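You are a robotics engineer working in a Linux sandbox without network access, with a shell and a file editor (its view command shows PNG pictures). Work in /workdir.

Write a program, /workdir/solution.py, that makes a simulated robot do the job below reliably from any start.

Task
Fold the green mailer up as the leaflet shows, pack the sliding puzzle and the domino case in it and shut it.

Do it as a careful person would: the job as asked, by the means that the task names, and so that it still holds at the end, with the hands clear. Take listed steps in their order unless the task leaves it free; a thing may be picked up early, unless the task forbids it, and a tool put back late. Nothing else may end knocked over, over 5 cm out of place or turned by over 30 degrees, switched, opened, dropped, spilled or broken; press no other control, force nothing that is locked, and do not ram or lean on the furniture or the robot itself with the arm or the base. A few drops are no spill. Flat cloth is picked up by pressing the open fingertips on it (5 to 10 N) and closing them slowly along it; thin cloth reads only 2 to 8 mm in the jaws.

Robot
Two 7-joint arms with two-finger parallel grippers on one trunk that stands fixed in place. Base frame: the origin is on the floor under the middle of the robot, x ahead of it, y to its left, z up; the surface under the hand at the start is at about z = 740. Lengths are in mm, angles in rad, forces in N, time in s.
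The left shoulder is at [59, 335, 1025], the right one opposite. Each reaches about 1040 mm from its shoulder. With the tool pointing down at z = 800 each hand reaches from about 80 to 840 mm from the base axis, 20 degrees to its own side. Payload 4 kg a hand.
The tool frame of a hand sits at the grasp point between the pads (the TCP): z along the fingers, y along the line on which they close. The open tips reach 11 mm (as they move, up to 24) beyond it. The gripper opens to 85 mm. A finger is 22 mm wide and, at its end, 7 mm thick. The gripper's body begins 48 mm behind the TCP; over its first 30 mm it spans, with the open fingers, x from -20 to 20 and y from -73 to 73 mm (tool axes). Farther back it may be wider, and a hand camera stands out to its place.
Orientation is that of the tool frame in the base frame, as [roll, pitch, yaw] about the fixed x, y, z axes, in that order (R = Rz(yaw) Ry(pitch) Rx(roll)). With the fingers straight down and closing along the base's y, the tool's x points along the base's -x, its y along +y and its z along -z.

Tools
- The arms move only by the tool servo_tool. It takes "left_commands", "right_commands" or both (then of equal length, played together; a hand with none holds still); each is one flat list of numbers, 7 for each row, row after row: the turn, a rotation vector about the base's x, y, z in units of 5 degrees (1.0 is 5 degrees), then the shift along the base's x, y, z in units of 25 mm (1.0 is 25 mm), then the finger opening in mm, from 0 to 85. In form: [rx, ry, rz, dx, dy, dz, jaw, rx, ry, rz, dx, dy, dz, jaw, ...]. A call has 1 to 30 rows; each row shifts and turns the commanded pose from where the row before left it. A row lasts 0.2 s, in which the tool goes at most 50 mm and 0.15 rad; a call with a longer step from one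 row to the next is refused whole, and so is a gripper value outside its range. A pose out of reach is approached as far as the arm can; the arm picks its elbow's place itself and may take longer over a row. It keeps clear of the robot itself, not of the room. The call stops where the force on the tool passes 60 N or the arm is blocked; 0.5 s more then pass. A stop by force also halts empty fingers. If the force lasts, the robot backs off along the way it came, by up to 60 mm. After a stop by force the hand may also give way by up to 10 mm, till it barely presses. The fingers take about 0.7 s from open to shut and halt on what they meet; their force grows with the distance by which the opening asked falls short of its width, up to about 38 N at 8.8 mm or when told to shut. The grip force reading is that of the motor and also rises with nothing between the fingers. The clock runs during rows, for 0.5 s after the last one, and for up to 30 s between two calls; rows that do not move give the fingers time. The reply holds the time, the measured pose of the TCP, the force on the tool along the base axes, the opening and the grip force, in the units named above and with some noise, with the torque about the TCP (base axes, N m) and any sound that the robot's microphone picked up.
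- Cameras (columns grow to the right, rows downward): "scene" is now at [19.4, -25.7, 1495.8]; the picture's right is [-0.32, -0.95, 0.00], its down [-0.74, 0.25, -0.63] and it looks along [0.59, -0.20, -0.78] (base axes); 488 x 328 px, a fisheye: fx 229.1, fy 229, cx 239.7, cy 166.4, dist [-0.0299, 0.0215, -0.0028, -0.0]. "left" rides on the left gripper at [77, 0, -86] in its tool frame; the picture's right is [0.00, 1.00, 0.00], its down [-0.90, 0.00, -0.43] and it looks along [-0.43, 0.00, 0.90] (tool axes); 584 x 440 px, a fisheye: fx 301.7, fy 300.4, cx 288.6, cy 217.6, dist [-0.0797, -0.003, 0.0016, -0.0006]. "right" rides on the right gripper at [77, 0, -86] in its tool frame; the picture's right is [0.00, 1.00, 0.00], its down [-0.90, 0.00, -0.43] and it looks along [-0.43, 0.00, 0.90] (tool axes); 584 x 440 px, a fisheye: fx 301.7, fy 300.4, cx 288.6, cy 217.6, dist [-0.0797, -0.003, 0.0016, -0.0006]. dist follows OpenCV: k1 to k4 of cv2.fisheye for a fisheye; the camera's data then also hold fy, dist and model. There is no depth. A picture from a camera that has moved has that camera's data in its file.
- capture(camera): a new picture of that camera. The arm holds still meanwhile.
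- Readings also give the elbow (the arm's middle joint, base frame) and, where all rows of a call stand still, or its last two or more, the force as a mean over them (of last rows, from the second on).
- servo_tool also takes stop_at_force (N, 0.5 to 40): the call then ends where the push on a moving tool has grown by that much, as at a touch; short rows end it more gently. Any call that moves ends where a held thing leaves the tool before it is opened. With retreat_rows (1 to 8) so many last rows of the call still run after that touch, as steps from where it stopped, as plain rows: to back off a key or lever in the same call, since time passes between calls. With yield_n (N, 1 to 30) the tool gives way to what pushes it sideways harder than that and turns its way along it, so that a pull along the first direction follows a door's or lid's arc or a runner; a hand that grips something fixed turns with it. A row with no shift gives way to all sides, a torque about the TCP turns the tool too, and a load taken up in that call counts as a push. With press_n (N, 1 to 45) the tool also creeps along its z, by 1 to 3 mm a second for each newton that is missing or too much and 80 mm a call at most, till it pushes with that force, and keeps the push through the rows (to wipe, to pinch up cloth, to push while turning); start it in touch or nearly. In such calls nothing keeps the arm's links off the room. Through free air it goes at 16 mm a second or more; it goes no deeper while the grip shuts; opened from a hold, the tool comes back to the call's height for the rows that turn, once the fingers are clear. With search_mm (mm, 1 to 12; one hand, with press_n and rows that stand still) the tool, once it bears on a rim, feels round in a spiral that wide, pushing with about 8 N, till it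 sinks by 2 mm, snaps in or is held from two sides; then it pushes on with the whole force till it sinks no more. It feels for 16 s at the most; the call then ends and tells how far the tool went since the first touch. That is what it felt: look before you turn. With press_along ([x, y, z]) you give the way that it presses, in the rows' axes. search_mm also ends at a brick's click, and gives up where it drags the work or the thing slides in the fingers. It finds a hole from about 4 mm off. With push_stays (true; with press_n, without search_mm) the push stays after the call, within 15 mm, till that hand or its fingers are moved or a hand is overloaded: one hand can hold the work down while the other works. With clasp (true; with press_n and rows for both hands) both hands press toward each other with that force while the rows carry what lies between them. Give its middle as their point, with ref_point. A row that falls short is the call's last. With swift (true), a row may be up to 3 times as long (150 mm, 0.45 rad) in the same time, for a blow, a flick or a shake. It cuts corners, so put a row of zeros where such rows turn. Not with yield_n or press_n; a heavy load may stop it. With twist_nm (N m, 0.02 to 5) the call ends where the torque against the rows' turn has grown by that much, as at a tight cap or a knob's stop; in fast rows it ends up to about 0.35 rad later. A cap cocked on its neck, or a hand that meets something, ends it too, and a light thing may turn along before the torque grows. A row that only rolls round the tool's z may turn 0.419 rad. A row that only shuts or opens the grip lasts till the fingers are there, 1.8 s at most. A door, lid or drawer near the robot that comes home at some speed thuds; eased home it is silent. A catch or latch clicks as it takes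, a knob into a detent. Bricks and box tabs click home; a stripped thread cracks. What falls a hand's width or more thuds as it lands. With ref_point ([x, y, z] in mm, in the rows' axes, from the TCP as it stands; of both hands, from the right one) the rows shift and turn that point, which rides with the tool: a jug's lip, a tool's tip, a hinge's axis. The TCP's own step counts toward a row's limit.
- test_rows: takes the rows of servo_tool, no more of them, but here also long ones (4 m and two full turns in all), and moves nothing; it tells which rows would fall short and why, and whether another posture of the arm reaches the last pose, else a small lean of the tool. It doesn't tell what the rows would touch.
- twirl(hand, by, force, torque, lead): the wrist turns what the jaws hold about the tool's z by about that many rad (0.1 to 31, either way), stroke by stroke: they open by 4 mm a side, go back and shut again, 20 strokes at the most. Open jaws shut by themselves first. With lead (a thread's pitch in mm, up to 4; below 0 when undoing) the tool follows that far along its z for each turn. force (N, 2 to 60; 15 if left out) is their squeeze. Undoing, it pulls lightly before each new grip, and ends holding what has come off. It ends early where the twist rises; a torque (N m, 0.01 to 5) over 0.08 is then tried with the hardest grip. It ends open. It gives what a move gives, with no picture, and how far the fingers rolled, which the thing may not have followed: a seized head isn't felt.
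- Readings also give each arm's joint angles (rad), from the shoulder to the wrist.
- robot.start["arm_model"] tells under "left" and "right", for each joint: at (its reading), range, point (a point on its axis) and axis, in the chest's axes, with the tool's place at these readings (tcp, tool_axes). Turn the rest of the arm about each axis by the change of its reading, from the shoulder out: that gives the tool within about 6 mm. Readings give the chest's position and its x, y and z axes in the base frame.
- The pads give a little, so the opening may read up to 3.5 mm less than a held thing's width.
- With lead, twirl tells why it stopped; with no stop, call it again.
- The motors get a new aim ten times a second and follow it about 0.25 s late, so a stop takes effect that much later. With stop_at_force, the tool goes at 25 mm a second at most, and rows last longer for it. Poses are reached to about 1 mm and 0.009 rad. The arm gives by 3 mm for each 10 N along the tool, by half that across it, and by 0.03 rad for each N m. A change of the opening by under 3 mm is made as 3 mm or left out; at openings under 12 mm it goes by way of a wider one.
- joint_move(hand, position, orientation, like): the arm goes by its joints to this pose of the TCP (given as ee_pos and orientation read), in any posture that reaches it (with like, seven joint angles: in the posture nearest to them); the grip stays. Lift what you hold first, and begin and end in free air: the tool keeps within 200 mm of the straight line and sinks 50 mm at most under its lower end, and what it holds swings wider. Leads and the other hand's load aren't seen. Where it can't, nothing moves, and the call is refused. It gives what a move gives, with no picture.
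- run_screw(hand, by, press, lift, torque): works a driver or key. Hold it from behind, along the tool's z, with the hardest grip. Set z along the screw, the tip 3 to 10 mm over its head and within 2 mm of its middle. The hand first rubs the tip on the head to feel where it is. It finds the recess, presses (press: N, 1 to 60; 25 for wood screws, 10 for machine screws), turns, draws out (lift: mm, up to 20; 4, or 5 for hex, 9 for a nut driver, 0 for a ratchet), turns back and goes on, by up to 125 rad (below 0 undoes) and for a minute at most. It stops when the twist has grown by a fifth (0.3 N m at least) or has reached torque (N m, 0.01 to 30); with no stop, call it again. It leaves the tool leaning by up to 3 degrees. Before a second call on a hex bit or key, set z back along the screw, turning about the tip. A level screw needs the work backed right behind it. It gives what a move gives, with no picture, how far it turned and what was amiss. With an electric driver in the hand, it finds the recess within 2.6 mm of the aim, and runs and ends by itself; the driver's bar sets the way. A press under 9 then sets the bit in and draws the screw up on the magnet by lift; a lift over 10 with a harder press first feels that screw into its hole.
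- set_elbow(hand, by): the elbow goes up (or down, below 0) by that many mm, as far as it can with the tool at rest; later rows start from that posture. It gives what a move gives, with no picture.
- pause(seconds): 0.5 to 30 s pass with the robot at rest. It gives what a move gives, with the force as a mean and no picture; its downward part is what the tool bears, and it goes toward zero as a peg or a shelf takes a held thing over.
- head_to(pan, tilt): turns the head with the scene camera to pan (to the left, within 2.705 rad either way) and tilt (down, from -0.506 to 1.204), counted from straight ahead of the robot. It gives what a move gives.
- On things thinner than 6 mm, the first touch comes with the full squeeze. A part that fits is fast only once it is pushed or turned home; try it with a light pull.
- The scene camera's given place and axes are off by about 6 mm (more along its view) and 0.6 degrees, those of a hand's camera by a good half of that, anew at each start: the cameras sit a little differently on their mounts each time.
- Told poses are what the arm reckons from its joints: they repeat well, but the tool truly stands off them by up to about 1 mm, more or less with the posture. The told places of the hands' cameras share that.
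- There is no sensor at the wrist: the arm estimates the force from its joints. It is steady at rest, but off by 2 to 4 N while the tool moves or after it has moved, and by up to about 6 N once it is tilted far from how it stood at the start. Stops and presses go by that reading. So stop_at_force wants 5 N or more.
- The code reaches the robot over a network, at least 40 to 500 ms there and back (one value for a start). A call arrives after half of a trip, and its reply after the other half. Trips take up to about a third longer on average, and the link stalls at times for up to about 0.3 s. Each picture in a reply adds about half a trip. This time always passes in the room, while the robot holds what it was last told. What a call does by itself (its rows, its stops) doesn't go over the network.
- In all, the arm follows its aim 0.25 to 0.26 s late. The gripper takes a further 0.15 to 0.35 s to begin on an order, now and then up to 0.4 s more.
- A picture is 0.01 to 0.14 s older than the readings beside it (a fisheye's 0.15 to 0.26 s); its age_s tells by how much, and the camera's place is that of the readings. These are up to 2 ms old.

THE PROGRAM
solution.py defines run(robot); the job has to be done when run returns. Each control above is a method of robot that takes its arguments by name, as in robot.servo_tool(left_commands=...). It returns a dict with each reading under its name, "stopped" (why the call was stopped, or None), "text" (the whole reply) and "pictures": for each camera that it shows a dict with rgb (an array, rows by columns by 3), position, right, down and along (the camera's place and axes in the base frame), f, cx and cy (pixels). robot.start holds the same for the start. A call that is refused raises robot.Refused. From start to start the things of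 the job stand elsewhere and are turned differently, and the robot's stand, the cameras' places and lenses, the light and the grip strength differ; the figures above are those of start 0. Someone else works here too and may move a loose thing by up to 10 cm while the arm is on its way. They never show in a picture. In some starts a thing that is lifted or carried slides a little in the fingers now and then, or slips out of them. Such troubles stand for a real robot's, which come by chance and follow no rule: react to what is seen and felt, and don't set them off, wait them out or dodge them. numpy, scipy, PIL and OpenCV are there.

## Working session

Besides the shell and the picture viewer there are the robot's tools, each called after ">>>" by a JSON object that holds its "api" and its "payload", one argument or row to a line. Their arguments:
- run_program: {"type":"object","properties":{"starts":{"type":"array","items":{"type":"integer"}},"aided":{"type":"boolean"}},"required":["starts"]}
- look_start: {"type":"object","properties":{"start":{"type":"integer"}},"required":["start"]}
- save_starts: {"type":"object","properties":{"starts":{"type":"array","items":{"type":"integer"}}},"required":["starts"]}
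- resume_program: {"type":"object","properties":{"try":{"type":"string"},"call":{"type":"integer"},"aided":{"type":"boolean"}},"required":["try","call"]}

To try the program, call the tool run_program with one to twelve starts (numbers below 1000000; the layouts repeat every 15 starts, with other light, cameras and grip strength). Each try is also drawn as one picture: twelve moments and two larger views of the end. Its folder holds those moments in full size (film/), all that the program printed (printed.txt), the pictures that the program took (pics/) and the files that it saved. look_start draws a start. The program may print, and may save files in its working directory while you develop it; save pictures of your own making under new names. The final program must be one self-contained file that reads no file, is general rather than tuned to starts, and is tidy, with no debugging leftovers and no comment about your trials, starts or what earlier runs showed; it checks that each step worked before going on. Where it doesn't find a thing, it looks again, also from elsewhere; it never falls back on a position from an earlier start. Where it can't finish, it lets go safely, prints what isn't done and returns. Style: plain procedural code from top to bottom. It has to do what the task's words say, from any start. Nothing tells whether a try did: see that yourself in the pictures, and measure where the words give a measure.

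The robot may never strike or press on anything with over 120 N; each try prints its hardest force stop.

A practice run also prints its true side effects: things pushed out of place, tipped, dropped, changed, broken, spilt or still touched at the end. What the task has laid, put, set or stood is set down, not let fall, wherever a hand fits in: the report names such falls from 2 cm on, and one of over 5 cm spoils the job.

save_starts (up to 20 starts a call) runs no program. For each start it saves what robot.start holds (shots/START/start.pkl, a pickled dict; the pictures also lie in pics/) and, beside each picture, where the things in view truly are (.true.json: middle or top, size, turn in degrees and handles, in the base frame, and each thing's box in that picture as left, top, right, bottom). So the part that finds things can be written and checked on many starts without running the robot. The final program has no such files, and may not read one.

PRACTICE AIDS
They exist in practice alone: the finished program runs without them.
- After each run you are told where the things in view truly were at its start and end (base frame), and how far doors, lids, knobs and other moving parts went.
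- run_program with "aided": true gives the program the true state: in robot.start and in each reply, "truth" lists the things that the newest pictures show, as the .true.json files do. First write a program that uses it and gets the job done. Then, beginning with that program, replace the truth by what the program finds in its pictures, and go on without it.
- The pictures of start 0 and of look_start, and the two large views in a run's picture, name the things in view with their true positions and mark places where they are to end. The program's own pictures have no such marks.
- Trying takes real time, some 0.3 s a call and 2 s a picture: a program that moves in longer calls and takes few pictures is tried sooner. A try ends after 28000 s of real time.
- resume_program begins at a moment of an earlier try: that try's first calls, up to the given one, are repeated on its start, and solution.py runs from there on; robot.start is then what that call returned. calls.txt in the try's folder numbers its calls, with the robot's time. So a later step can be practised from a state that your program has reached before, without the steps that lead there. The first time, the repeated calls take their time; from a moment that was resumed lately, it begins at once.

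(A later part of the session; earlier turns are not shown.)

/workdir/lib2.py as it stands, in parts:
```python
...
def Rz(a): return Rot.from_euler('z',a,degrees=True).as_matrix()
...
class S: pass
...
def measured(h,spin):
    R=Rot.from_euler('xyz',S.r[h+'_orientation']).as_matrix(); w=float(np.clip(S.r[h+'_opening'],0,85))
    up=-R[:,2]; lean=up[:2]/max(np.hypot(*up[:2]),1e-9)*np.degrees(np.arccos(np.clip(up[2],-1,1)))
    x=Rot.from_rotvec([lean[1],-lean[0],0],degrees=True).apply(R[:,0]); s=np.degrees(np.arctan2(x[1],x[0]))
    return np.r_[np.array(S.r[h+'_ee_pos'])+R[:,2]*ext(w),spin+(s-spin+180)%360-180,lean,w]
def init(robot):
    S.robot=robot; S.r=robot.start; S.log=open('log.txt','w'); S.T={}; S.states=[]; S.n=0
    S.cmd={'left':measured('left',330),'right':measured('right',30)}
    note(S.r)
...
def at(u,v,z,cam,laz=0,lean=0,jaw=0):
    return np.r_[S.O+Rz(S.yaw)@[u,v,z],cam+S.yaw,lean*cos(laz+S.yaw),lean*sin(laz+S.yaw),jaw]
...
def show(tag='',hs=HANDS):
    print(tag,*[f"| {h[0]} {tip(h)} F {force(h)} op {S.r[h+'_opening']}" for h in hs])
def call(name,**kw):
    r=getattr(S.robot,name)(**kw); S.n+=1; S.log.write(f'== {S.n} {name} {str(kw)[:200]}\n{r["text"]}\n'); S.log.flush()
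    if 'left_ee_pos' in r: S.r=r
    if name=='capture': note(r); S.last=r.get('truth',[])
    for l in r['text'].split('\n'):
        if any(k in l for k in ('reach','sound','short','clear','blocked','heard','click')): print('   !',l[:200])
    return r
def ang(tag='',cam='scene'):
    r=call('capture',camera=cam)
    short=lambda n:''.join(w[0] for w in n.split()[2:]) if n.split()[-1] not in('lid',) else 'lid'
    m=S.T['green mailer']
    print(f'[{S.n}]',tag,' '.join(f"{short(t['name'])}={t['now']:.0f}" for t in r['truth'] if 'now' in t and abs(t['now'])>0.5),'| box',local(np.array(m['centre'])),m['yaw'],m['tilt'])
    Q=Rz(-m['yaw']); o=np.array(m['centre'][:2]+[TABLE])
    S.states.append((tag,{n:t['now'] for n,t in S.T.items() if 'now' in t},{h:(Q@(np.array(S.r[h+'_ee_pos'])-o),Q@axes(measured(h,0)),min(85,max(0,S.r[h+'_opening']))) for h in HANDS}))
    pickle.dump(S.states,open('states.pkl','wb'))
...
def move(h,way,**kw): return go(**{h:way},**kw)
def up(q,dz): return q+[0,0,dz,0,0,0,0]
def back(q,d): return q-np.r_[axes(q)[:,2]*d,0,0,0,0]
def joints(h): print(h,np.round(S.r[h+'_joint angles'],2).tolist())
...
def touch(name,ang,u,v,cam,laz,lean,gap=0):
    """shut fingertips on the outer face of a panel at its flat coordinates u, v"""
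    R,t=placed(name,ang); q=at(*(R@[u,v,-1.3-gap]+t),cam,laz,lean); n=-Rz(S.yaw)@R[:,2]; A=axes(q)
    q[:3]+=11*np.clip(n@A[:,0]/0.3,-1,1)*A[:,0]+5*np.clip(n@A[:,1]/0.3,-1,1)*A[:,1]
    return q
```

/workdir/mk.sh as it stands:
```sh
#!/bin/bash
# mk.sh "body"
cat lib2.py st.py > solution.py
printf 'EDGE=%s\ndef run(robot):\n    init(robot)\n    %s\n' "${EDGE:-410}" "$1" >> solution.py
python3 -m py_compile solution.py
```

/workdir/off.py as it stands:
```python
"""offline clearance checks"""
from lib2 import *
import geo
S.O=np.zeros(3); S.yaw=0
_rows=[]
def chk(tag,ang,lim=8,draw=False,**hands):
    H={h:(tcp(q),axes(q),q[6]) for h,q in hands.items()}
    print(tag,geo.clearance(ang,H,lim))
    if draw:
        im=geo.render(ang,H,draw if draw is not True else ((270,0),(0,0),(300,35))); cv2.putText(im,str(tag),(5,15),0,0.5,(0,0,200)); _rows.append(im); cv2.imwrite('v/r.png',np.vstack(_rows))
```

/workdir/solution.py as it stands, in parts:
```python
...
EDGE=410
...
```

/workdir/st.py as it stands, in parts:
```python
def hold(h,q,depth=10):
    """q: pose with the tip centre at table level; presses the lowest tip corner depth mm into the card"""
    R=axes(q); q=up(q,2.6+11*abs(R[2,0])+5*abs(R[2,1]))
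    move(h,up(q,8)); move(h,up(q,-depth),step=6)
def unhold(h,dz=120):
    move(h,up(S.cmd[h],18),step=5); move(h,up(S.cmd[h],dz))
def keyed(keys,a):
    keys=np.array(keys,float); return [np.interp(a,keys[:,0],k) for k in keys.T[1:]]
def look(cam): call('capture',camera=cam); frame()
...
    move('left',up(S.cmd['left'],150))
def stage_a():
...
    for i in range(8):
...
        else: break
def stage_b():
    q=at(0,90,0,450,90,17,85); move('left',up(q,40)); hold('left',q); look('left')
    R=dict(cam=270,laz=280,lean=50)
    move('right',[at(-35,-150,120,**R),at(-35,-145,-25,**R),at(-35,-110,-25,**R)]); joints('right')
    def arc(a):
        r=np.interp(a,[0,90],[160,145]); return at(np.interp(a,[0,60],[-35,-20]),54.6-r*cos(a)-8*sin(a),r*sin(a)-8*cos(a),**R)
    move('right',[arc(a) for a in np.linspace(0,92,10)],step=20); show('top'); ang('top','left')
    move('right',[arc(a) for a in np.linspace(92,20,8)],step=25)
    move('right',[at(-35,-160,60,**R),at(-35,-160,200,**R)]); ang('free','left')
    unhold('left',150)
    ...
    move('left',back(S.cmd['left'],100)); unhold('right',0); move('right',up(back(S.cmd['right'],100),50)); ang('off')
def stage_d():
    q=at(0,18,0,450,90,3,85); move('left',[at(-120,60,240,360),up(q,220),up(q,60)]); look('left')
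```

```bash
cd /workdir
python3 - <<'E'
s=open('st.py').read()
s=s[:s.index('def t_drag')]
a=s.index('def drag('); b=s.index('def stage_b')
s=s[:a]+'''def drag(d):
    q=at(0,0,0,450); move('left',up(q,30)); hold('left',q,7); n=np.linalg.norm(d)
    move('left',S.cmd['left']+np.r_[d*(1.12+5/n),0,0,0,0],step=4,soft=True); unhold('left',150)
SWIVEL=np.array([60,55,0])
def swivel(a):
    s=np.sign(a); C=S.O+Rz(S.yaw)@SWIVEL; q=at(-195,s*71,0,450)
    move('left',[up(q,100),up(q,10)]); move('left',up(q,-1),step=4); show('down',['left'])
    move('left',[np.r_[C+Rz(b)@(q[:3]-C)-[0,0,1],q[3]+b,0,0,0] for b in np.linspace(0,a+2.3*s,12)],step=8); show('end',['left'])
    move('left',up(S.cmd['left'],150))
def stage_a():
    look('left'); move('left',at(0,0,150,450))
    goal=np.array([EDGE+72,200,TABLE]); yaw=-65
    for i in range(8):
        look('left'); print('pose',S.O,round(S.yaw,1))
        if abs(S.yaw-yaw)>4:
            d=goal+Rz(yaw)@SWIVEL-S.O-Rz(S.yaw)@SWIVEL
            if np.linalg.norm(d)>25: drag(d)
            else: swivel(yaw-S.yaw)
        elif np.linalg.norm(goal-S.O)>7: drag(goal-S.O)
        else: break
'''+s[b:]
open('st.py','w').write(s)
E
./mk.sh "stage_a(); stage_b(); stage_c()"
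```

```text
(no output)
```

>>> {"api": "run_program", "payload": {
  "starts": [4],
  "aided": true
}}

```text
start 4: the program ran to its end; ended at 116 s after 59 calls; force stops 0; side effects: none; picture: runs/022_start4/film.png
truly, at the start (base frame, mm): green mailer middle [556.0, 120.0, 741.0], turned -83.0 degrees; sliding puzzle middle [480.0, -189.0, 754.0], turned -114.0 degrees; green mailer inside top [560.0, 120.0, 743.0], turned -83.0 degrees; domino case middle [573.0, -239.0, 754.0], turned -121.0 degrees; order board middle [529.0, -215.0, 742.0], turned -118.0 degrees; green mailer left outer wall middle [542.0, 239.0, 741.0], turned to -0.0 degrees (shut 90.0, open 0.0); green mailer left front ear middle [459.0, 218.0, 741.0], turned to -0.0 degrees (shut 90.0, open 0.0); green mailer front wall middle [471.0, 109.0, 741.0], turned to 0.0 degrees (shut 90.0, open 0.0); green mailer left wall top middle [537.0, 274.0, 741.0], turned to 0.0 degrees (shut 90.0, open 0.0); green mailer left back ear middle [627.0, 238.0, 741.0], turned to 0.0 degrees (shut 90.0, open 0.0); green mailer left inner wall middle [533.0, 308.0, 741.0], turned to 0.0 degrees (shut 90.0, open 0.0); green mailer back wall middle [642.0, 131.0, 741.0], turned to -0.0 degrees (shut 90.0, open 0.0); green mailer right inner wall middle [580.0, -68.0, 741.0], turned to 0.0 degrees (shut 90.0, open 0.0); green mailer right wall top middle [575.0, -34.0, 741.0], turned to 0.0 degrees (shut 90.0, open 0.0); green mailer right front ear middle [486.0, 1.0, 741.0], turned to -0.0 degrees (shut 90.0, open 0.0); green mailer right outer wall middle [571.0, 1.0, 741.0], turned to -0.0 degrees (shut 90.0, open 0.0)
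truly, at the end (base frame, mm): green mailer middle [482.0, 203.0, 741.0], turned -67.0 degrees; sliding puzzle middle [480.0, -189.0, 754.0], turned -114.0 degrees; green mailer inside top [486.0, 205.0, 743.0], turned -67.0 degrees; domino case middle [573.0, -239.0, 754.0], turned -121.0 degrees; green mailer left lid wing middle [529.0, 332.0, 851.0], turned to 1.4 degrees (shut 90.0, open 0.0); green mailer left back ear middle [500.0, 329.0, 769.0], turned to -3.1 degrees (shut 90.0, open 0.0); green mailer front wall middle [404.0, 170.0, 742.0], turned to 1.1 degrees (shut 90.0, open 0.0); green mailer left inner wall middle [408.0, 377.0, 742.0], turned to -0.0 degrees (shut 90.0, open 0.0); green mailer left wall top middle [422.0, 346.0, 742.0], turned to 0.0 degrees (shut 90.0, open 0.0); green mailer left outer wall middle [435.0, 314.0, 742.0], turned to 0.0 degrees (shut 90.0, open 0.0); green mailer left front ear middle [362.0, 270.0, 742.0], turned to -0.0 degrees (shut 90.0, open 0.0); green mailer right front ear middle [447.0, 70.0, 742.0], turned to -0.0 degrees (shut 90.0, open 0.0); green mailer lid middle [568.0, 240.0, 851.0], turned to -0.5 degrees (shut 90.0, open 0.0); green mailer back wall middle [542.0, 229.0, 771.0], turned to 70.7 degrees (shut 90.0, open 0.0); green mailer tuck flap middle [594.0, 251.0, 927.0], turned to -0.0 degrees (shut 90.0, open 0.0); green mailer right outer wall middle [529.0, 93.0, 742.0], turned to 0.0 degrees (shut 90.0, open 0.0)
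truly, parts that move: green mailer left outer wall turns from 90 (shut) to 0 (open) degrees: -0 at the start, -0 to 0.1 on the way, 0 at the end; green mailer left front ear turns from 90 (shut) to 0 (open) degrees: -0 at the start, -0 to -0 on the way, -0 at the end; green mailer front wall turns from 90 (shut) to 0 (open) degrees: 0 at the start, 0 to 4.7 on the way, 1.1 at the end; green mailer left wall top turns from 90 (shut) to 0 (open) degrees: 0 at the start, 0 to 0 on the way, 0 at the end; green mailer left back ear turns from 90 (shut) to 0 (open) degrees: 0 at the start, -14.5 to 0.1 on the way, -3.1 at the end; green mailer left inner wall turns from 90 (shut) to 0 (open) degrees: 0 at the start, 0 to 0 on the way, -0 at the end; green mailer back wall turns from 90 (shut) to 0 (open) degrees: -0 at the start, -0 to 142.2 on the way, 70.7 at the end; green mailer right inner wall turns from 90 (shut) to 0 (open) degrees: 0 at the start, 0 to 0 on the way, -0 at the end
pose [556. 120. 740.] -83.1
pose [501. 217. 740.] -86.0
down | l [-196.2   70.9   -0.2] F [-0.1 -0.5  4. ] op 0.0
end | l [-182.   -31.4   -0.1] F [-0.5  2.   4.7] op 0.0
pose [478. 185. 740.] -66.5
pose [483. 203. 740.] -67.0
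right [1.2, 1.04, -0.17, 2.0, 2.29, 0.9, 0.05]
top | l [-1.2 89.4  5.3] F [-2.5 -4.7 19.3] op 85.7 | r [-20.6  50.9 144.9] F [ 4.  -2.6  1.2] op 0.0
[30] top bw=90 fw=4 lid=1 | box [-0.4 55.5 56. ] -67.0 90
[33] free bw=42 fw=1 | box [-0.5 14.3 38. ] -67.0 42
[40] flat bw=38 fw=1 | box [-0.3 -1.9  1. ] -67.0 0
left [-1.08, 1.53, -0.83, 1.14, -0.28, 1.32, 2.7]
hold | l [-151.6  169.6   43.5] F [ 1.3  1.  -0.9] op 0.0 | r [ -0.9 -39.   11.1] F [ 5.4 -5.3 13.4] op 85.7
right [1.18, 1.03, -0.07, 1.85, 2.13, 0.84, 0.31]
under | l [-69.1 159.8  42.9] F [-1.4  2.2  0.2] op 0.0 | r [ -1.3 -39.9  11.1] F [ 5.3 -5.  12.9] op 85.7
[47] under fw=1 bw=38 | box [0. 0. 1.] -67.0 0
55 | l [-64.7 114.7  65.2] F [ 1.   1.8 -1.5] op 0.0 | r [ -1.3 -39.9  11.1] F [ 5.2 -5.2 13.2] op 85.7
[49] 55 llw=1 fw=1 bw=55 | box [0. 0. 2.] -67.0 0
90 | l [-63.3  68.   51.7] F [1.1 3.3 0.2] op 0.0 | r [ -1.3 -39.9  11.1] F [ 5.4 -5.  13. ] op 85.7
[51] 90 fw=1 llw=1 bw=88 | box [0. 0. 2.] -67.0 0
150 | l [-59.8  24.7  36.8] F [ 2.2  9.4 10.8] op 0.0 | r [ -1.4 -39.9  11.1] F [ 5.2 -5.  12.9] op 85.7
[53] 150 fw=1 lbe=-14 llw=1 bw=142 | box [0. 0. 1.] -67.0 0
[59] off llw=1 lbe=-3 fw=1 bw=71 | box [-0.4 -0.9  1. ] -67.0 0
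```

```bash
cd /workdir && cat >> st.py <<'E'
def t1():
    look('left'); S.cmd['right']=measured('right',205); S.cmd['left']=measured('left',180)
    keys=[(35,120,325,165,78),(45,95,315,160,78),(55,88,305,158,78),(75,56,290,158,72),(90,52,280,158,65),(115,50,260,160,55),(150,50,245,165,45)]
    def push(a):
        r,cam,laz,lean=keyed(keys,a); return touch('back wall',{'back wall':a},-66,54.6+r,cam,laz,lean)
    a0=150
    for A in (110,85,70,60,155,60,170,60):
        move('left',[push(a) for a in np.linspace(a0,A,8)][1:],step=20); show(A); ang(A,'scene'); a0=A
E
./mk.sh "t1()"
```

```text
(no output)
```

>>> {"api": "resume_program", "payload": {
  "try": "022_start4",
  "call": 53,
  "aided": true
}}

```text
start 4: the program ran to its end; ended at 134 s after 17 calls; force stops 0; side effects: order box is still touched; picture: runs/023_start4/film.png
truly, at the start (base frame, mm): green mailer middle [556.0, 120.0, 741.0], turned -83.0 degrees; sliding puzzle middle [480.0, -189.0, 754.0], turned -114.0 degrees; green mailer inside top [560.0, 120.0, 743.0], turned -83.0 degrees; domino case middle [573.0, -239.0, 754.0], turned -121.0 degrees; order board middle [529.0, -215.0, 742.0], turned -118.0 degrees; green mailer left outer wall middle [542.0, 239.0, 741.0], turned to -0.0 degrees (shut 90.0, open 0.0); green mailer left front ear middle [459.0, 218.0, 741.0], turned to -0.0 degrees (shut 90.0, open 0.0); green mailer front wall middle [471.0, 109.0, 741.0], turned to 0.0 degrees (shut 90.0, open 0.0); green mailer left wall top middle [537.0, 274.0, 741.0], turned to 0.0 degrees (shut 90.0, open 0.0); green mailer left back ear middle [627.0, 238.0, 741.0], turned to 0.0 degrees (shut 90.0, open 0.0); green mailer left inner wall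 middle [533.0, 308.0, 741.0], turned to 0.0 degrees (shut 90.0, open 0.0); green mailer back wall middle [642.0, 131.0, 741.0], turned to -0.0 degrees (shut 90.0, open 0.0); green mailer right inner wall middle [580.0, -68.0, 741.0], turned to 0.0 degrees (shut 90.0, open 0.0); green mailer right wall top middle [575.0, -34.0, 741.0], turned to 0.0 degrees (shut 90.0, open 0.0); green mailer right front ear middle [486.0, 1.0, 741.0], turned to -0.0 degrees (shut 90.0, open 0.0); green mailer right outer wall middle [571.0, 1.0, 741.0], turned to -0.0 degrees (shut 90.0, open 0.0)
truly, at the end (base frame, mm): green mailer middle [482.0, 204.0, 741.0], turned -67.0 degrees; green mailer inside top [486.0, 205.0, 743.0], turned -67.0 degrees; green mailer front wall middle [403.0, 170.0, 742.0], turned to 1.1 degrees (shut 90.0, open 0.0); green mailer left back ear middle [495.0, 328.0, 771.0], turned to -8.7 degrees (shut 90.0, open 0.0); green mailer left lid wing middle [504.0, 322.0, 857.0], turned to 1.3 degrees (shut 90.0, open 0.0); green mailer back wall middle [535.0, 227.0, 773.0], turned to 83.6 degrees (shut 90.0, open 0.0); green mailer lid middle [544.0, 231.0, 857.0], turned to -0.3 degrees (shut 90.0, open 0.0); green mailer left front ear middle [361.0, 270.0, 742.0], turned to -0.0 degrees (shut 90.0, open 0.0); green mailer right front ear middle [448.0, 70.0, 742.0], turned to -0.0 degrees (shut 90.0, open 0.0); green mailer left outer wall middle [434.0, 314.0, 742.0], turned to 0.0 degrees (shut 90.0, open 0.0); green mailer right outer wall middle [530.0, 94.0, 742.0], turned to 0.0 degrees (shut 90.0, open 0.0); green mailer left wall top middle [420.0, 346.0, 742.0], turned to -0.0 degrees (shut 90.0, open 0.0); green mailer right back ear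 middle [584.0, 130.0, 771.0], turned to -15.6 degrees (shut 90.0, open 0.0); green mailer tuck flap middle [553.0, 234.0, 937.0], turned to -0.0 degrees (shut 90.0, open 0.0); green mailer left inner wall middle [407.0, 377.0, 742.0], turned to -0.0 degrees (shut 90.0, open 0.0); green mailer right lid wing middle [584.0, 139.0, 857.0], turned to 0.1 degrees (shut 90.0, open 0.0)
truly, parts that move: green mailer left outer wall turns from 90 (shut) to 0 (open) degrees: -0 at the start, -0 to 0.1 on the way, 0 at the end; green mailer left front ear turns from 90 (shut) to 0 (open) degrees: -0 at the start, -0 to -0 on the way, -0 at the end; green mailer front wall turns from 90 (shut) to 0 (open) degrees: 0 at the start, 0 to 4.7 on the way, 1.1 at the end; green mailer left wall top turns from 90 (shut) to 0 (open) degrees: 0 at the start, 0 to 0 on the way, -0 at the end; green mailer left back ear turns from 90 (shut) to 0 (open) degrees: 0 at the start, -28.5 to 0.1 on the way, -8.7 at the end; green mailer left inner wall turns from 90 (shut) to 0 (open) degrees: 0 at the start, 0 to 0 on the way, -0 at the end; green mailer back wall turns from 90 (shut) to 0 (open) degrees: -0 at the start, -0 to 149.3 on the way, 83.6 at the end; green mailer right inner wall turns from 90 (shut) to 0 (open) degrees: 0 at the start, 0 to 0 on the way, -0 at the end
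110 | l [-61.1  45.3  46.3] F [0.7 2.6 1.1] op 0.0 | r [ -1.8 -40.2  11. ] F [ 5.3 -5.3 13. ] op 85.7
[3] 110 fw=1 lbe=-4 llw=1 bw=115 rbe=-4 | box [-0.4 -0.9  2. ] -67.0 0
85 | l [-62.7  67.6  48.3] F [-0.4 -1.1 -1. ] op 0.0 | r [ -1.8 -40.2  11. ] F [ 5.2 -4.9 12.9] op 85.7
[5] 85 fw=1 lbe=-4 llw=1 bw=88 rbe=-4 | box [-0.4 -0.9  1. ] -67.0 0
70 | l [-63.7  84.2  52.5] F [ 0.8  1.4 -2. ] op 0.0 | r [ -1.8 -40.2  11. ] F [ 4.9 -4.4 12.7] op 85.7
[7] 70 fw=1 lbe=-4 llw=1 bw=72 | box [-0.4 -0.9  1. ] -67.0 0
60 | l [-63.8 102.   59.7] F [ 1.  -1.5 -0.4] op 0.0 | r [ -1.9 -40.1  11. ] F [ 5.2 -5.  12.9] op 85.7
[9] 60 fw=1 llw=1 lbe=-4 bw=72 rbe=-4 | box [-0.4 -0.9  1. ] -67.0 0
155 | l [-58.9  21.3  32.9] F [-0.2 11.7 18. ] op 0.0 | r [ -1.9 -40.1  11. ] F [ 4.7 -4.4 12. ] op 85.7
[11] 155 lbe=-28 fw=1 lid=-8 llw=1 bw=148 | box [-1.3 -0.5  1. ] -67.0 0
60 | l [-63.4 102.1  60.5] F [-0.   0.8 -1.1] op 0.0 | r [ -2.  -40.2  11. ] F [ 5.4 -4.8 13.1] op 85.7
[13] 60 fw=1 llw=1 lbe=-8 bw=79 rbe=-11 | box [-1.3 -0.5  1. ] -67.0 0
170 | l [-59.   19.7  30.4] F [-5.5 12.7 40.3] op 0.0 | r [ -2.  -40.1  11.1] F [ 5.  -3.6 11.7] op 85.7
[15] 170 lbe=-28 fw=1 lid=-11 llw=1 bw=149 | box [-1.3 -0.5  1. ] -67.0 0
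60 | l [-63.6 101.2  59.9] F [ 0.8 -1.5 -0.5] op 0.0 | r [ -2.  -40.2  11. ] F [ 5.  -4.5 12.8] op 85.7
[17] 60 fw=1 lbe=-9 llw=1 bw=84 rbe=-16 | box [-1.3 -0.5  1. ] -67.0 0
```

```bash
cd /workdir && python3 - <<'E'
from off import *
H=at(-45,20,6,270,200,25)
for th,u,r,laz,lean in ((20,-35,48,285,50),(60,-30,45,290,50),(100,10,45,300,50),(148,25,47,305,40)):
    a={'back wall':80,'front wall':th}
    chk(th,a,left=H,right=touch('front wall',a,u,-54.6-r,270,laz,lean))
for s,side in ((1,'right'),(-1,'left')):
  for w,sv in (('front',-1),('back',1)):
    for th in (0,45,90,130,160,170):
        a={'back wall':80,'front wall':80,f'{side} {w} ear':th}
        laz=np.interp(th,[0,90,170],[0,0,-25*sv]) if s>0 else np.interp(th,[0,90,170],[180,180,180+25*sv])
        q=touch(f'{side} {w} ear',a,s*(85+36),sv*(54.6+20),270,laz,np.interp(th,[0,90,170],[55,55,40]))
        if s>0: print(q[:3],end=' '); chk((side,w,th),a,right=q,left=at(-30,-5,6,270,190,22))
E
```

```text
20 l.pad-b:0 l.fol-b:4 l.fol-table:6 r.pad-fw:-1 r.fol-fw:-1 r.fol-table:3 r.cam-table:-1
60 l.pad-b:0 l.fol-b:4 l.fol-table:6 r.pad-fw:0 r.fol-fw:4
100 l.pad-b:0 l.fol-b:4 l.fol-table:6 r.pad-fw:0 r.fol-fw:5
148 l.pad-b:0 l.pad-fw:5 l.fol-b:4 l.fol-fw:7 l.fol-table:6 l.knu-fw:2 l.knu-lfe:8 l.lnk-fw:7 l.cpl-fw:5 l.cpl-lfe:6 r.pad-fw:0 r.fol-fw:4
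[122.4 -70.4  18.8] ('right', 'front', 0) r.pad-rfe:-1 r.fol-rfe:-1 l.pad-b:1 l.fol-b:5 l.fol-table:7
[114.2 -44.9  21.2] ('right', 'front', 45) r.pad-rfe:0 r.fol-rfe:2 l.pad-b:1 l.fol-b:5 l.fol-table:7
[ 89.2 -22.6  23.2] ('right', 'front', 90) r.pad-rfe:0 r.fol-rfe:2 l.pad-b:1 l.fol-b:5 l.fol-table:7
[ 65.6 -19.6  20.6] ('right', 'front', 130) r.pad-rfe:0 r.fol-rfe:3 l.pad-b:1 l.fol-b:5 l.fol-table:7
[ 51.7 -34.3  19.7] ('right', 'front', 160) r.pad-rfe:-0 r.fol-rfe:5 l.pad-b:1 l.fol-b:5 l.fol-table:7
[ 48.2 -40.   19.8] ('right', 'front', 170) r.pad-rfe:0 r.fol-rfe:5 l.pad-b:1 l.fol-b:5 l.fol-table:7
[122.4  70.4  18.8] ('right', 'back', 0) r.pad-rbe:-1 r.fol-rbe:-1 l.pad-b:1 l.fol-b:5 l.fol-table:7
[114.2  44.9  21.2] ('right', 'back', 45) r.pad-rbe:0 r.fol-rbe:2 l.pad-b:1 l.fol-b:5 l.fol-table:7
[89.2 22.6 23.2] ('right', 'back', 90) r.pad-rbe:0 r.fol-rbe:2 l.pad-b:1 l.fol-b:5 l.fol-table:7
[65.6 19.6 20.6] ('right', 'back', 130) r.pad-rbe:0 r.fol-rbe:3 l.pad-b:1 l.fol-b:5 l.fol-table:7
[51.7 34.3 19.7] ('right', 'back', 160) r.pad-rbe:-0 r.fol-rbe:5 r.box-rlw:7 l.pad-b:1 l.fol-b:5 l.fol-table:7
[48.2 40.  19.8] ('right', 'back', 170) r.pad-rbe:-0 r.fol-rbe:5 r.box-rlw:3 l.pad-b:1 l.fol-b:5 l.fol-table:7
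```

```bash
cd /workdir && python3 - <<'E'
s=open('st.py').read()
s=s[:s.index('def stage_d')]+'''def sweep(h,fn,a,b,step=20): move(h,[fn(x) for x in np.linspace(a,b,int(abs(b-a)/12)+2)[1:]],step=step)
def stage_d():
    look('scene')
    q=at(-45,20,0,270,200,25); move('left',[up(S.cmd['left'],60),at(-150,0,160,270,190,30),up(q,120)]); look('left'); q=at(-45,20,0,270,200,25); hold('left',q); show('hold',['left'])
    keys=[(-20,-35,54,285,50),(20,-35,48,285,50),(60,-30,45,290,50),(100,10,45,300,50),(160,25,47,305,40)]
    def push(a):
        u,r,laz,lean=keyed(keys,a); return touch('front wall',{'front wall':a},u,-54.6-r,270,laz,lean)
    move('right',[at(-35,-150,100,270,285,50),at(-35,-145,-25,270,285,50),push(-20)]); show('under',['right'])
    sweep('right',push,-20,125); ang('125','right'); sweep('right',push,125,45); ang('free','right')
    sweep('right',push,45,125); call('pause',seconds=15); ang('125 dwell','right'); sweep('right',push,125,45); ang('free','right')
    sweep('right',push,45,158); show('deep'); call('pause',seconds=5); ang('158 dwell','right'); sweep('right',push,158,65); ang('free','right')
    move('right',up(back(S.cmd['right'],60),80))
def ear(h,s,w):
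    side='right' if s>0 else 'left'; sv=1 if w=='back' else -1; name=f'{side} {w} ear'
    def push(a):
        laz,lean=keyed([(0,0,55),(90,0,55),(170,-28*sv,40)],a)
        return touch(name,{'back wall':83,'front wall':83,name:a},s*121,sv*74,270,laz if s>0 else 180-laz,lean)
    move(h,[back(push(-25),70),push(-25)]); sweep(h,push,-25,168); show(name); call('pause',seconds=3); ang('deep',h); sweep(h,push,168,65)
    move(h,back(S.cmd[h],70)); ang('free',h)
def stage_e():
    look('right')
    move('right',at(170,-100,130,270,0,55)); ear('right',1,'front')
    move('right',[at(190,20,90,270,0,55),at(190,120,90,270,0,55)]); ear('right',1,'back')
'''
open('st.py','w').write(s)
E
sed -i "s/S.cmd={'left':measured('left',330),'right':measured('right',30)}/S.cmd={'left':measured('left',300),'right':measured('right',130)}/" lib2.py
./mk.sh "stage_d(); stage_e()"
```

```text
(no output)
```

>>> {"api": "resume_program", "payload": {
  "try": "022_start4",
  "call": 59,
  "aided": true
}}

```text
start 4: the program ran to its end; ended at 188 s after 31 calls; force stops 0; side effects: order box is still touched; picture: runs/024_start4/film.png
truly, at the start (base frame, mm): green mailer middle [556.0, 120.0, 741.0], turned -83.0 degrees; sliding puzzle middle [480.0, -189.0, 754.0], turned -114.0 degrees; green mailer inside top [560.0, 120.0, 743.0], turned -83.0 degrees; domino case middle [573.0, -239.0, 754.0], turned -121.0 degrees; order board middle [529.0, -215.0, 742.0], turned -118.0 degrees; green mailer left outer wall middle [542.0, 239.0, 741.0], turned to -0.0 degrees (shut 90.0, open 0.0); green mailer left front ear middle [459.0, 218.0, 741.0], turned to -0.0 degrees (shut 90.0, open 0.0); green mailer front wall middle [471.0, 109.0, 741.0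], turned to 0.0 degrees (shut 90.0, open 0.0); green mailer left wall top middle [537.0, 274.0, 741.0], turned to 0.0 degrees (shut 90.0, open 0.0); green mailer left back ear middle [627.0, 238.0, 741.0], turned to 0.0 degrees (shut 90.0, open 0.0); green mailer left inner wall middle [533.0, 308.0, 741.0], turned to 0.0 degrees (shut 90.0, open 0.0); green mailer back wall middle [642.0, 131.0, 741.0], turned to -0.0 degrees (shut 90.0, open 0.0); green mailer right inner wall middle [580.0, -68.0, 741.0], turned to 0.0 degrees (shut 90.0, open 0.0); green mailer right wall top middle [575.0, -34.0, 741.0], turned to 0.0 degrees (shut 90.0, open 0.0); green mailer right front ear middle [486.0, 1.0, 741.0], turned to -0.0 degrees (shut 90.0, open 0.0); green mailer right outer wall middle [571.0, 1.0, 741.0], turned to -0.0 degrees (shut 90.0, open 0.0)
truly, at the end (base frame, mm): green mailer middle [495.0, 204.0, 741.0], turned -60.0 degrees; sliding puzzle middle [480.0, -189.0, 754.0], turned -114.0 degrees; green mailer inside top [498.0, 206.0, 743.0], turned -60.0 degrees; domino case middle [573.0, -239.0, 754.0], turned -121.0 degrees; green mailer left outer wall middle [435.0, 308.0, 742.0], turned to 0.0 degrees (shut 90.0, open 0.0); green mailer left back ear middle [499.0, 332.0, 769.0], turned to -3.1 degrees (shut 90.0, open 0.0); green mailer back wall middle [552.0, 237.0, 771.0], turned to 68.4 degrees (shut 90.0, open 0.0); green mailer left front ear middle [385.0, 267.0, 770.0], turned to -0.9 degrees (shut 90.0, open 0.0); green mailer front wall middle [439.0, 173.0, 771.0], turned to 73.2 degrees (shut 90.0, open 0.0); green mailer left wall top middle [418.0, 339.0, 742.0], turned to -0.0 degrees (shut 90.0, open 0.0); green mailer right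 lid wing middle [629.0, 165.0, 849.0], turned to 0.1 degrees (shut 90.0, open 0.0); green mailer right inner wall middle [588.0, 40.0, 742.0], turned to 0.0 degrees (shut 90.0, open 0.0); green mailer left lid wing middle [529.0, 339.0, 850.0], turned to 1.3 degrees (shut 90.0, open 0.0); green mailer right back ear middle [607.0, 142.0, 769.0], turned to -3.1 degrees (shut 90.0, open 0.0); green mailer lid middle [579.0, 252.0, 849.0], turned to -0.5 degrees (shut 90.0, open 0.0); green mailer right wall top middle [571.0, 70.0, 742.0], turned to 0.0 degrees (shut 90.0, open 0.0)
truly, parts that move: green mailer left outer wall turns from 90 (shut) to 0 (open) degrees: -0 at the start, -0 to -0 on the way, 0 at the end; green mailer left front ear turns from 90 (shut) to 0 (open) degrees: -0 at the start, -13.8 to -0 on the way, -0.9 at the end; green mailer front wall turns from 90 (shut) to 0 (open) degrees: 0 at the start, 0 to 141.5 on the way, 73.2 at the end; green mailer left wall top turns from 90 (shut) to 0 (open) degrees: 0 at the start, 0 to 0 on the way, -0 at the end; green mailer left back ear turns from 90 (shut) to 0 (open) degrees: 0 at the start, -14.5 to 0 on the way, -3.1 at the end; green mailer left inner wall turns from 90 (shut) to 0 (open) degrees: 0 at the start, 0 to 0 on the way, -0 at the end; green mailer back wall turns from 90 (shut) to 0 (open) degrees: -0 at the start, -0 to 142.2 on the way, 68.4 at the end; green mailer right inner wall turns from 90 (shut) to 0 (open) degrees: 0 at the start, 0 to 0 on the way, 0 at the end
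hold | l [-44.8  20.5   4.3] F [-3.3 -1.5 25.6] op 0.0
under | r [ -32.3 -112.3  -27.5] F [ 4.8 -3.1  0.3] op 0.0
[8] 125 fw=111 bw=69 lbe=-3 llw=1 rbe=-3 | box [3.5 8.3 1. ] -63.0 0
[10] free fw=57 bw=69 lbe=-3 llw=1 rbe=-3 | box [3.5 8.3 1. ] -63.0 0
[13] 125 dwell fw=112 bw=69 lbe=-3 llw=1 rbe=-3 | box [3.5 8.3 1. ] -63.0 0
[15] free fw=66 bw=69 lbe=-3 llw=1 rbe=-3 | box [3.5 8.3 1. ] -63.0 0
deep | l [-42.6  24.9   4.5] F [ 0.3  1.9 19.6] op 0.0 | r [ 15.1 -13.4  28.8] F [  0.8 -10.1   5.6] op 0.0
[18] 158 dwell fw=142 lfe=-14 lbe=-3 bw=68 rfe=-14 llw=1 rbe=-3 | box [ 4.2 12.4  1. ] -60.0 0
[20] free fw=83 lbe=-3 bw=68 lfe=-1 llw=1 rfe=-1 rbe=-3 | box [ 4.2 12.4  1. ] -60.0 0
right front ear | l [-45.1  17.6   4.5] F [ 0.3  1.7 20.5] op 0.0 | r [ 49.8 -37.9  17.6] F [ 3.4 -1.2 -0.2] op 0.0
[27] deep rfe=163 fw=73 lbe=-3 bw=68 lfe=-1 rbe=-3 llw=1 | box [0. 0. 1.] -60.0 0
[30] free lbe=-3 bw=68 lfe=-1 fw=73 rfe=95 llw=1 | box [0. 0. 1.] -60.0 0
   ! right hand out of reach, approached as far as the arm can: row 4 (row 4: joint 4 at its end (1 is at the shoulder); short by 23.0 mm and 0.0 rad)
right [0.22, 1.56, -0.26, 0.04, 2.47, -1.78, 0.19]
```

```bash
cd /workdir
python3 - <<'E'
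s=open('st.py').read()
a=s.index('def drag('); b=s.index('def stage_b')
s=s[:a]+'''def sweep(h,fn,a,b,step=20): move(h,[fn(x) for x in np.linspace(a,b,int(abs(b-a)/12)+2)[1:]],step=step)
def drag(d):
    q=at(0,-10,0,270); move('left',[up(q,150),up(q,30)]); hold('left',q,7); n=np.linalg.norm(d)
    move('left',S.cmd['left']+np.r_[d*(1.12+5/n),0,0,0,0],step=4,soft=True); unhold('left',150)
def swivel(a,pivot):
    s=np.sign(a); C=S.O+Rz(S.yaw)@pivot; q=at(-195,s*71,0,270)
    move('left',[up(q,150),up(q,10)]); move('left',up(q,-1),step=4)
    move('left',[np.r_[C+Rz(b)@(q[:3]-C)-[0,0,1],q[3]+b,0,0,0] for b in np.linspace(0,a+2.3*s,12)],step=8)
    move('left',up(S.cmd['left'],150))
def place(x,y,yaw,pivot):
    goal=np.array([x,y,TABLE])
    for i in range(8):
        look('left'); print('pose',S.O,round(S.yaw,1))
        if abs(S.yaw-yaw)>4:
            d=goal+Rz(yaw)@pivot-S.O-Rz(S.yaw)@pivot
            if np.linalg.norm(d)>25: drag(d)
            else: swivel(yaw-S.yaw,pivot)
        elif np.linalg.norm(goal-S.O)>5: drag(goal-S.O)
        else: break
def stage_a(): place(EDGE+72,200,-65,[60,55,0])
'''+s[b:]
s=s.replace("q=at(0,90,0,450,90,17,85); move('left',up(q,40))","q=at(0,90,0,450,90,17,85); move('left',[up(q,150),up(q,40)])")
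a=s.index("    a0=35"); b=s.index('def ear(')
s=s[:a]+'''    sweep('left',push,35,156); show('deep'); call('pause',seconds=15); ang('deep'); sweep('left',push,156,70)
    move('left',back(S.cmd['left'],100)); unhold('right',0); move('right',up(back(S.cmd['right'],100),50)); ang('off')
    move('left',[up(S.cmd['left'],100),at(-160,0,170,270)]); move('right',at(230,-50,200,270))
def stage_d():
    place(EDGE+30,200,-90,[45,20,0])
    q=at(0,12,0,270,0,0,85); move('left',up(q,120)); hold('left',q,12); show('hold',['left']); look('left')
    keys=[(-20,25,54,300,55),(20,25,48,300,55),(60,25,45,310,55),(100,22,45,320,55),(170,20,47,325,50)]
    def push(a):
        u,r,laz,lean=keyed(keys,a); return touch('front wall',{'front wall':a},u,-54.6-r,270,laz,lean)
    move('right',[at(40,-160,100,270,300,55),at(40,-145,-28,270,300,55),push(-20)]); show('under',['right']); joints('right')
    sweep('right',push,-20,40); show(40); sweep('right',push,40,165); show('deep'); call('pause',seconds=15); ang('deep','right'); sweep('right',push,165,65); ang('free','right')
    move('right',up(back(S.cmd['right'],60),80)); unhold('left',100)
'''+s[b:]
s=s[:s.index('def stage_e')].replace('168','164')+'''def stage_e():
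    for h,o,s in (('right','left',1),('left','right',-1)):
        out=90-90*s
        move(h,at(s*190,-100,150,270,out,55))
        q=at(-s*25,-5,0,270,180-out,20); move(o,[up(q,150),up(q,60)]); hold(o,q,8); look(o)
        ear(h,s,'front')
        move(h,[at(s*190,20,90,270,out,55),at(s*190,110,90,270,out,55)]); ear(h,s,'back')
        move(h,at(s*200,0,170,270,out,30)); unhold(o,150)
    ang('ears')
'''
open('st.py','w').write(s)
E
python3 - <<'E'
from off import *
for th,u,r,laz,lean in [(-20,25,54,300,55),(20,25,48,300,55),(60,25,45,310,55),(100,22,45,320,55),(149,20,47,324,51)]:
    a={'back wall':85,'front wall':th}
    chk(th,a,left=at(0,12,2.6,270,0,0,85),right=touch('front wall',a,u,-54.6-r,270,laz,lean))
E
./mk.sh "stage_a(); stage_b(); stage_c(); stage_d(); stage_e()"
```

```text
-20 l.pad-b:0 l.fol-b:7 l.box-l:-1 r.pad-fw:-1 r.fol-fw:-1 r.fol-table:-36 r.knu-table:-23 r.lnk-table:-18 r.cpl-table:-23 r.drv-table:-8 r.palm-table:-10 r.cam-table:-46 r.mod-table:-18
20 l.pad-b:0 l.fol-b:7 l.box-l:-1 r.pad-fw:-1 r.fol-fw:-1 r.fol-table:-1 r.cam-table:-11
60 l.pad-b:0 l.fol-b:7 l.box-l:-1 r.pad-fw:0 r.fol-fw:3
100 l.pad-b:0 l.fol-b:7 l.box-l:-1 r.pad-fw:0 r.fol-fw:4 hands:4
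149 l.pad-b:0 l.pad-fw:1 l.fol-b:7 l.fol-fw:3 l.box-l:-1 r.pad-fw:-0 r.fol-fw:1 hands:1
```

```bash
cd /workdir && python3 - <<'E'
from off import *
for th,u,r,laz,lean in [(60,22,45,310,55),(100,20,45,325,55),(149,18,47,330,51)]:
    a={'back wall':85,'front wall':th}
    chk(th,a,left=at(-28,18,3.4,270,270,4,85),right=touch('front wall',a,u,-54.6-r,270,laz,lean))
s=open('st.py').read()
s=s.replace("q=at(0,12,0,270,0,0,85)","q=at(-28,18,0,270,270,4,85)").replace("(60,25,45,310,55),(100,22,45,320,55),(170,20,47,325,50)","(60,22,45,310,55),(100,20,45,325,55),(170,18,47,330,50)")
open('st.py','w').write(s)
E
./mk.sh "stage_a(); stage_b(); stage_c(); stage_d(); stage_e()"
```

```text
60 l.pad-b:0 l.fol-b:7 l.box-l:-1 r.pad-fw:-0 r.fol-fw:3
100 l.pad-b:0 l.fol-b:7 l.box-l:-1 r.pad-fw:0 r.fol-fw:3 hands:24
149 l.pad-b:0 l.pad-fw:5 l.fol-b:7 l.fol-fw:7 l.box-l:-1 r.pad-fw:-0 r.fol-fw:0 hands:13
```

>>> {"api": "run_program", "payload": {
  "starts": [4],
  "aided": true
}}

```text
start 4: the program ran to its end; ended at 175 s after 81 calls; force stops 0; side effects: order box is still touched; picture: runs/025_start4/film.png
truly, at the start (base frame, mm): green mailer middle [556.0, 120.0, 741.0], turned -83.0 degrees; sliding puzzle middle [480.0, -189.0, 754.0], turned -114.0 degrees; green mailer inside top [560.0, 120.0, 743.0], turned -83.0 degrees; domino case middle [573.0, -239.0, 754.0], turned -121.0 degrees; order board middle [529.0, -215.0, 742.0], turned -118.0 degrees; green mailer left outer wall middle [542.0, 239.0, 741.0], turned to -0.0 degrees (shut 90.0, open 0.0); green mailer left front ear middle [459.0, 218.0, 741.0], turned to -0.0 degrees (shut 90.0, open 0.0); green mailer front wall middle [471.0, 109.0, 741.0], turned to 0.0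 degrees (shut 90.0, open 0.0); green mailer left wall top middle [537.0, 274.0, 741.0], turned to 0.0 degrees (shut 90.0, open 0.0); green mailer left back ear middle [627.0, 238.0, 741.0], turned to 0.0 degrees (shut 90.0, open 0.0); green mailer left inner wall middle [533.0, 308.0, 741.0], turned to 0.0 degrees (shut 90.0, open 0.0); green mailer back wall middle [642.0, 131.0, 741.0], turned to -0.0 degrees (shut 90.0, open 0.0); green mailer right inner wall middle [580.0, -68.0, 741.0], turned to 0.0 degrees (shut 90.0, open 0.0); green mailer right wall top middle [575.0, -34.0, 741.0], turned to 0.0 degrees (shut 90.0, open 0.0); green mailer right front ear middle [486.0, 1.0, 741.0], turned to -0.0 degrees (shut 90.0, open 0.0); green mailer right outer wall middle [571.0, 1.0, 741.0], turned to -0.0 degrees (shut 90.0, open 0.0)
truly, at the end (base frame, mm): green mailer middle [438.0, 203.0, 741.0], turned -88.0 degrees; sliding puzzle middle [480.0, -189.0, 754.0], turned -114.0 degrees; green mailer inside top [442.0, 203.0, 743.0], turned -88.0 degrees; domino case middle [573.0, -239.0, 754.0], turned -121.0 degrees; green mailer back wall middle [498.0, 205.0, 773.0], turned to 79.5 degrees (shut 90.0, open 0.0); green mailer left back ear middle [499.0, 314.0, 770.0], turned to -11.3 degrees (shut 90.0, open 0.0); green mailer left outer wall middle [434.0, 323.0, 742.0], turned to 0.0 degrees (shut 90.0, open 0.0); green mailer front wall middle [353.0, 199.0, 742.0], turned to 1.0 degrees (shut 90.0, open 0.0); green mailer right front ear middle [358.0, 91.0, 742.0], turned to -0.0 degrees (shut 90.0, open 0.0); green mailer lid middle [514.0, 206.0, 856.0], turned to -0.1 degrees (shut 90.0, open 0.0); green mailer left wall top middle [432.0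, 357.0, 742.0], turned to 0.0 degrees (shut 90.0, open 0.0); green mailer left front ear middle [349.0, 308.0, 742.0], turned to -0.0 degrees (shut 90.0, open 0.0); green mailer left lid wing middle [509.0, 306.0, 856.0], turned to 1.3 degrees (shut 90.0, open 0.0); green mailer right back ear middle [508.0, 97.0, 770.0], turned to -13.3 degrees (shut 90.0, open 0.0); green mailer right outer wall middle [443.0, 83.0, 742.0], turned to 0.0 degrees (shut 90.0, open 0.0); green mailer left inner wall middle [431.0, 392.0, 742.0], turned to -0.0 degrees (shut 90.0, open 0.0)
truly, parts that move: green mailer left outer wall turns from 90 (shut) to 0 (open) degrees: -0 at the start, -0 to 0.1 on the way, 0 at the end; green mailer left front ear turns from 90 (shut) to 0 (open) degrees: -0 at the start, -0 to -0 on the way, -0 at the end; green mailer front wall turns from 90 (shut) to 0 (open) degrees: 0 at the start, 0 to 4.4 on the way, 1 at the end; green mailer left wall top turns from 90 (shut) to 0 (open) degrees: 0 at the start, 0 to 0 on the way, 0 at the end; green mailer left back ear turns from 90 (shut) to 0 (open) degrees: 0 at the start, -27.9 to 0.1 on the way, -11.3 at the end; green mailer left inner wall turns from 90 (shut) to 0 (open) degrees: 0 at the start, 0 to 0 on the way, -0 at the end; green mailer back wall turns from 90 (shut) to 0 (open) degrees: -0 at the start, -0 to 146.6 on the way, 79.5 at the end; green mailer right inner wall turns from 90 (shut) to 0 (open) degrees: 0 at the start, 0 to 0 on the way, -0 at the end
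pose [556. 120. 740.] -83.1
pose [501. 214. 740.] -86.6
pose [477. 183. 740.] -67.0
pose [484. 202. 740.] -67.0
right [1.2, 1.04, -0.17, 2.0, 2.3, 0.9, 0.05]
top | l [-1.  91.2  5.3] F [-2.6 -5.9 20. ] op 85.7 | r [-20.5  51.  145.4] F [ 3.6 -3.3  0.6] op 0.0
[28] top bw=91 fw=4 lid=1 | box [ 0.6 55.2 56. ] -67.0 91
[31] free bw=42 lid=1 fw=1 | box [ 0.5 13.9 39. ] -67.0 42
[38] flat bw=38 fw=1 | box [ 0.5 -0.9  1. ] -67.0 0
left [-1.07, 1.53, -0.82, 1.13, -0.3, 1.33, 2.71]
hold | l [-151.7  171.7   43.6] F [0.  1.6 0.3] op 0.0 | r [ -0.7 -39.   11.1] F [ 7.  -8.2 14. ] op 85.7
right [1.18, 1.03, -0.08, 1.85, 2.14, 0.84, 0.31]
under | l [-69.2 161.7  43.6] F [-2.3  0.9 -2.1] op 0.0 | r [  0.3 -39.4  11.1] F [ 5.5 -6.7 13.5] op 85.7
[45] under fw=1 bw=38 | box [0. 0. 1.] -67.0 0
deep | l [-60.4  24.3  35. ] F [-0.6  7.2 17.7] op 0.0 | r [  0.3 -39.4  11.2] F [ 5.6 -6.4 13. ] op 85.7
[48] deep lbe=-28 fw=1 lid=-7 llw=1 bw=147 | box [0. 0. 1.] -67.0 0
[54] off llw=1 lbe=-11 fw=1 bw=86 | box [ 0.9 -0.4  1. ] -67.0 0
pose [483. 201. 740.] -67.0
pose [421. 186. 740.] -68.3
pose [446. 193. 740.] -87.7
pose [438. 203. 740.] -87.7
hold | l [-29.1  20.    2.5] F [-3.2 -3.4 30.9] op 85.7
   ! right hand out of reach, approached as far as the arm can: row 13 (row 13: the arm would meet the robot's body; short by 36.0 mm and 0.0 rad)
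right [1.27, 1.06, -0.4, 2.17, 2.14, 1.27, -0.35]
```

```bash
cd /workdir && python3 - <<'E'
from off import *
for th,u,r,laz,lean in [(20,-35,48,285,50),(60,-20,45,300,55),(100,12,45,320,55),(149,18,47,330,51)]:
    a={'back wall':85,'front wall':th}
    chk(th,a,left=at(-28,14,3.4,270,270,4,85),right=touch('front wall',a,u,-54.6-r,270,laz,lean))
base={'back wall':82,'front wall':82,**{f'{s} {w} ear':90 for s in('left','right') for w in('front','back')}}
for th,r,laz,lean in [(-20,48,315,55),(0,48,315,55),(25,48,320,55),(50,46,335,55),(92,45,345,50)]:
    a={**base,'right outer wall':th}
    q=touch('right outer wall',a,88.2+r,-45,laz,laz,lean); print(q[:3],end='')
    chk(th,a,left=at(-25,-5,6,270,180,20),right=q,draw=th in(0,50))
s=open('st.py').read()
s=s.replace("    place(EDGE+30,200,-90,[45,20,0])\n","    look('left')\n").replace("at(-28,18,0,270,270,4,85)","at(-28,14,0,270,270,4,85)")
s=s.replace("[(-20,25,54,300,55),(20,25,48,300,55),(60,22,45,310,55),(100,20,45,325,55),(170,18,47,330,50)]","[(-20,-35,54,285,50),(20,-35,48,285,50),(60,-20,45,300,55),(100,12,45,320,55),(170,18,47,330,50)]")
s=s.replace("[at(40,-160,100,270,300,55),at(40,-145,-28,270,300,55),push(-20)]","[at(60,-160,150,270,300,30),at(-35,-150,100,270,285,50),at(-35,-145,-25,270,285,50),push(-20)]")
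s=s.replace("def stage_e():\n","def stage_e():\n    move('right',at(230,-50,200,270,0,20)); place(EDGE+30,200,-90,[45,20,0])\n")
open('st.py','w').write(s)
E
grep -n "" runs/025_start4/calls.txt | sed -n 54,58p | cut -c1-100; ./mk.sh "stage_d(); stage_e()"
```

```text
20 l.pad-b:0 l.fol-b:7 l.box-l:-0 r.pad-fw:-1 r.fol-fw:-1 r.fol-table:3 r.cam-table:-1
60 l.pad-b:0 l.fol-b:7 l.box-l:-0 r.pad-fw:0 r.fol-fw:4 hands:24
100 l.pad-b:0 l.fol-b:7 l.box-l:-0 r.pad-fw:0 r.fol-fw:4 hands:20
149 l.pad-b:0 l.pad-fw:1 l.fol-b:7 l.fol-fw:3 l.knu-fw:8 l.box-l:-0 r.pad-fw:-0 r.fol-fw:0 hands:9
[134.5 -52.3 -25.3]-20 l.pad-b:2 l.fol-b:6 l.cpl-lfe:-1 l.cpl-lbe:1 r.pad-rwt:8 r.pad-row:-1 r.fol-rwt:-0 r.fol-riw:1 r.fol-row:-1 r.fol-table:-29 r.knu-table:-13 r.lnk-table:-12 r.cpl-table:-9 r.palm-table:-0 r.cam-table:-45 r.mod-table:-5
[140.7 -49.5  -9. ]0 l.pad-b:2 l.fol-b:6 l.cpl-lfe:-1 l.cpl-lbe:1 r.pad-rwt:-0 r.pad-riw:4 r.pad-row:-1 r.fol-rwt:-1 r.fol-riw:-0 r.fol-row:-0 r.fol-table:-12 r.knu-table:3 r.lnk-table:4 r.cpl-table:7 r.cam-table:-29
[140.  -45.6  11.4]25 l.pad-b:2 l.fol-b:6 l.cpl-lfe:-1 l.cpl-lbe:1 r.pad-rwt:-1 r.pad-riw:-1 r.pad-row:-1 r.fol-rwt:0 r.fol-riw:-1 r.fol-row:-1 r.knu-riw:-1 r.lnk-riw:7 r.cpl-riw:-1 r.cam-table:-8
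[126.6 -43.1  26.7]50 l.pad-b:2 l.fol-b:6 l.cpl-lfe:-1 l.cpl-lbe:1 r.pad-rwt:3 r.pad-riw:6 r.pad-row:0 r.fol-rwt:6 r.fol-row:1 r.lnk-riw:7 r.cam-table:7
[ 95.9 -42.7  37.9]92 l.pad-b:2 l.fol-b:6 l.cpl-lfe:-1 l.cpl-lbe:1 r.pad-row:0 r.fol-row:5
54:54 121.8 s capture
55:55 126.0 s servo_tool
56:56 129.4 s servo_tool
57:57 129.7 s capture
58:58 132.1 s servo_tool
```

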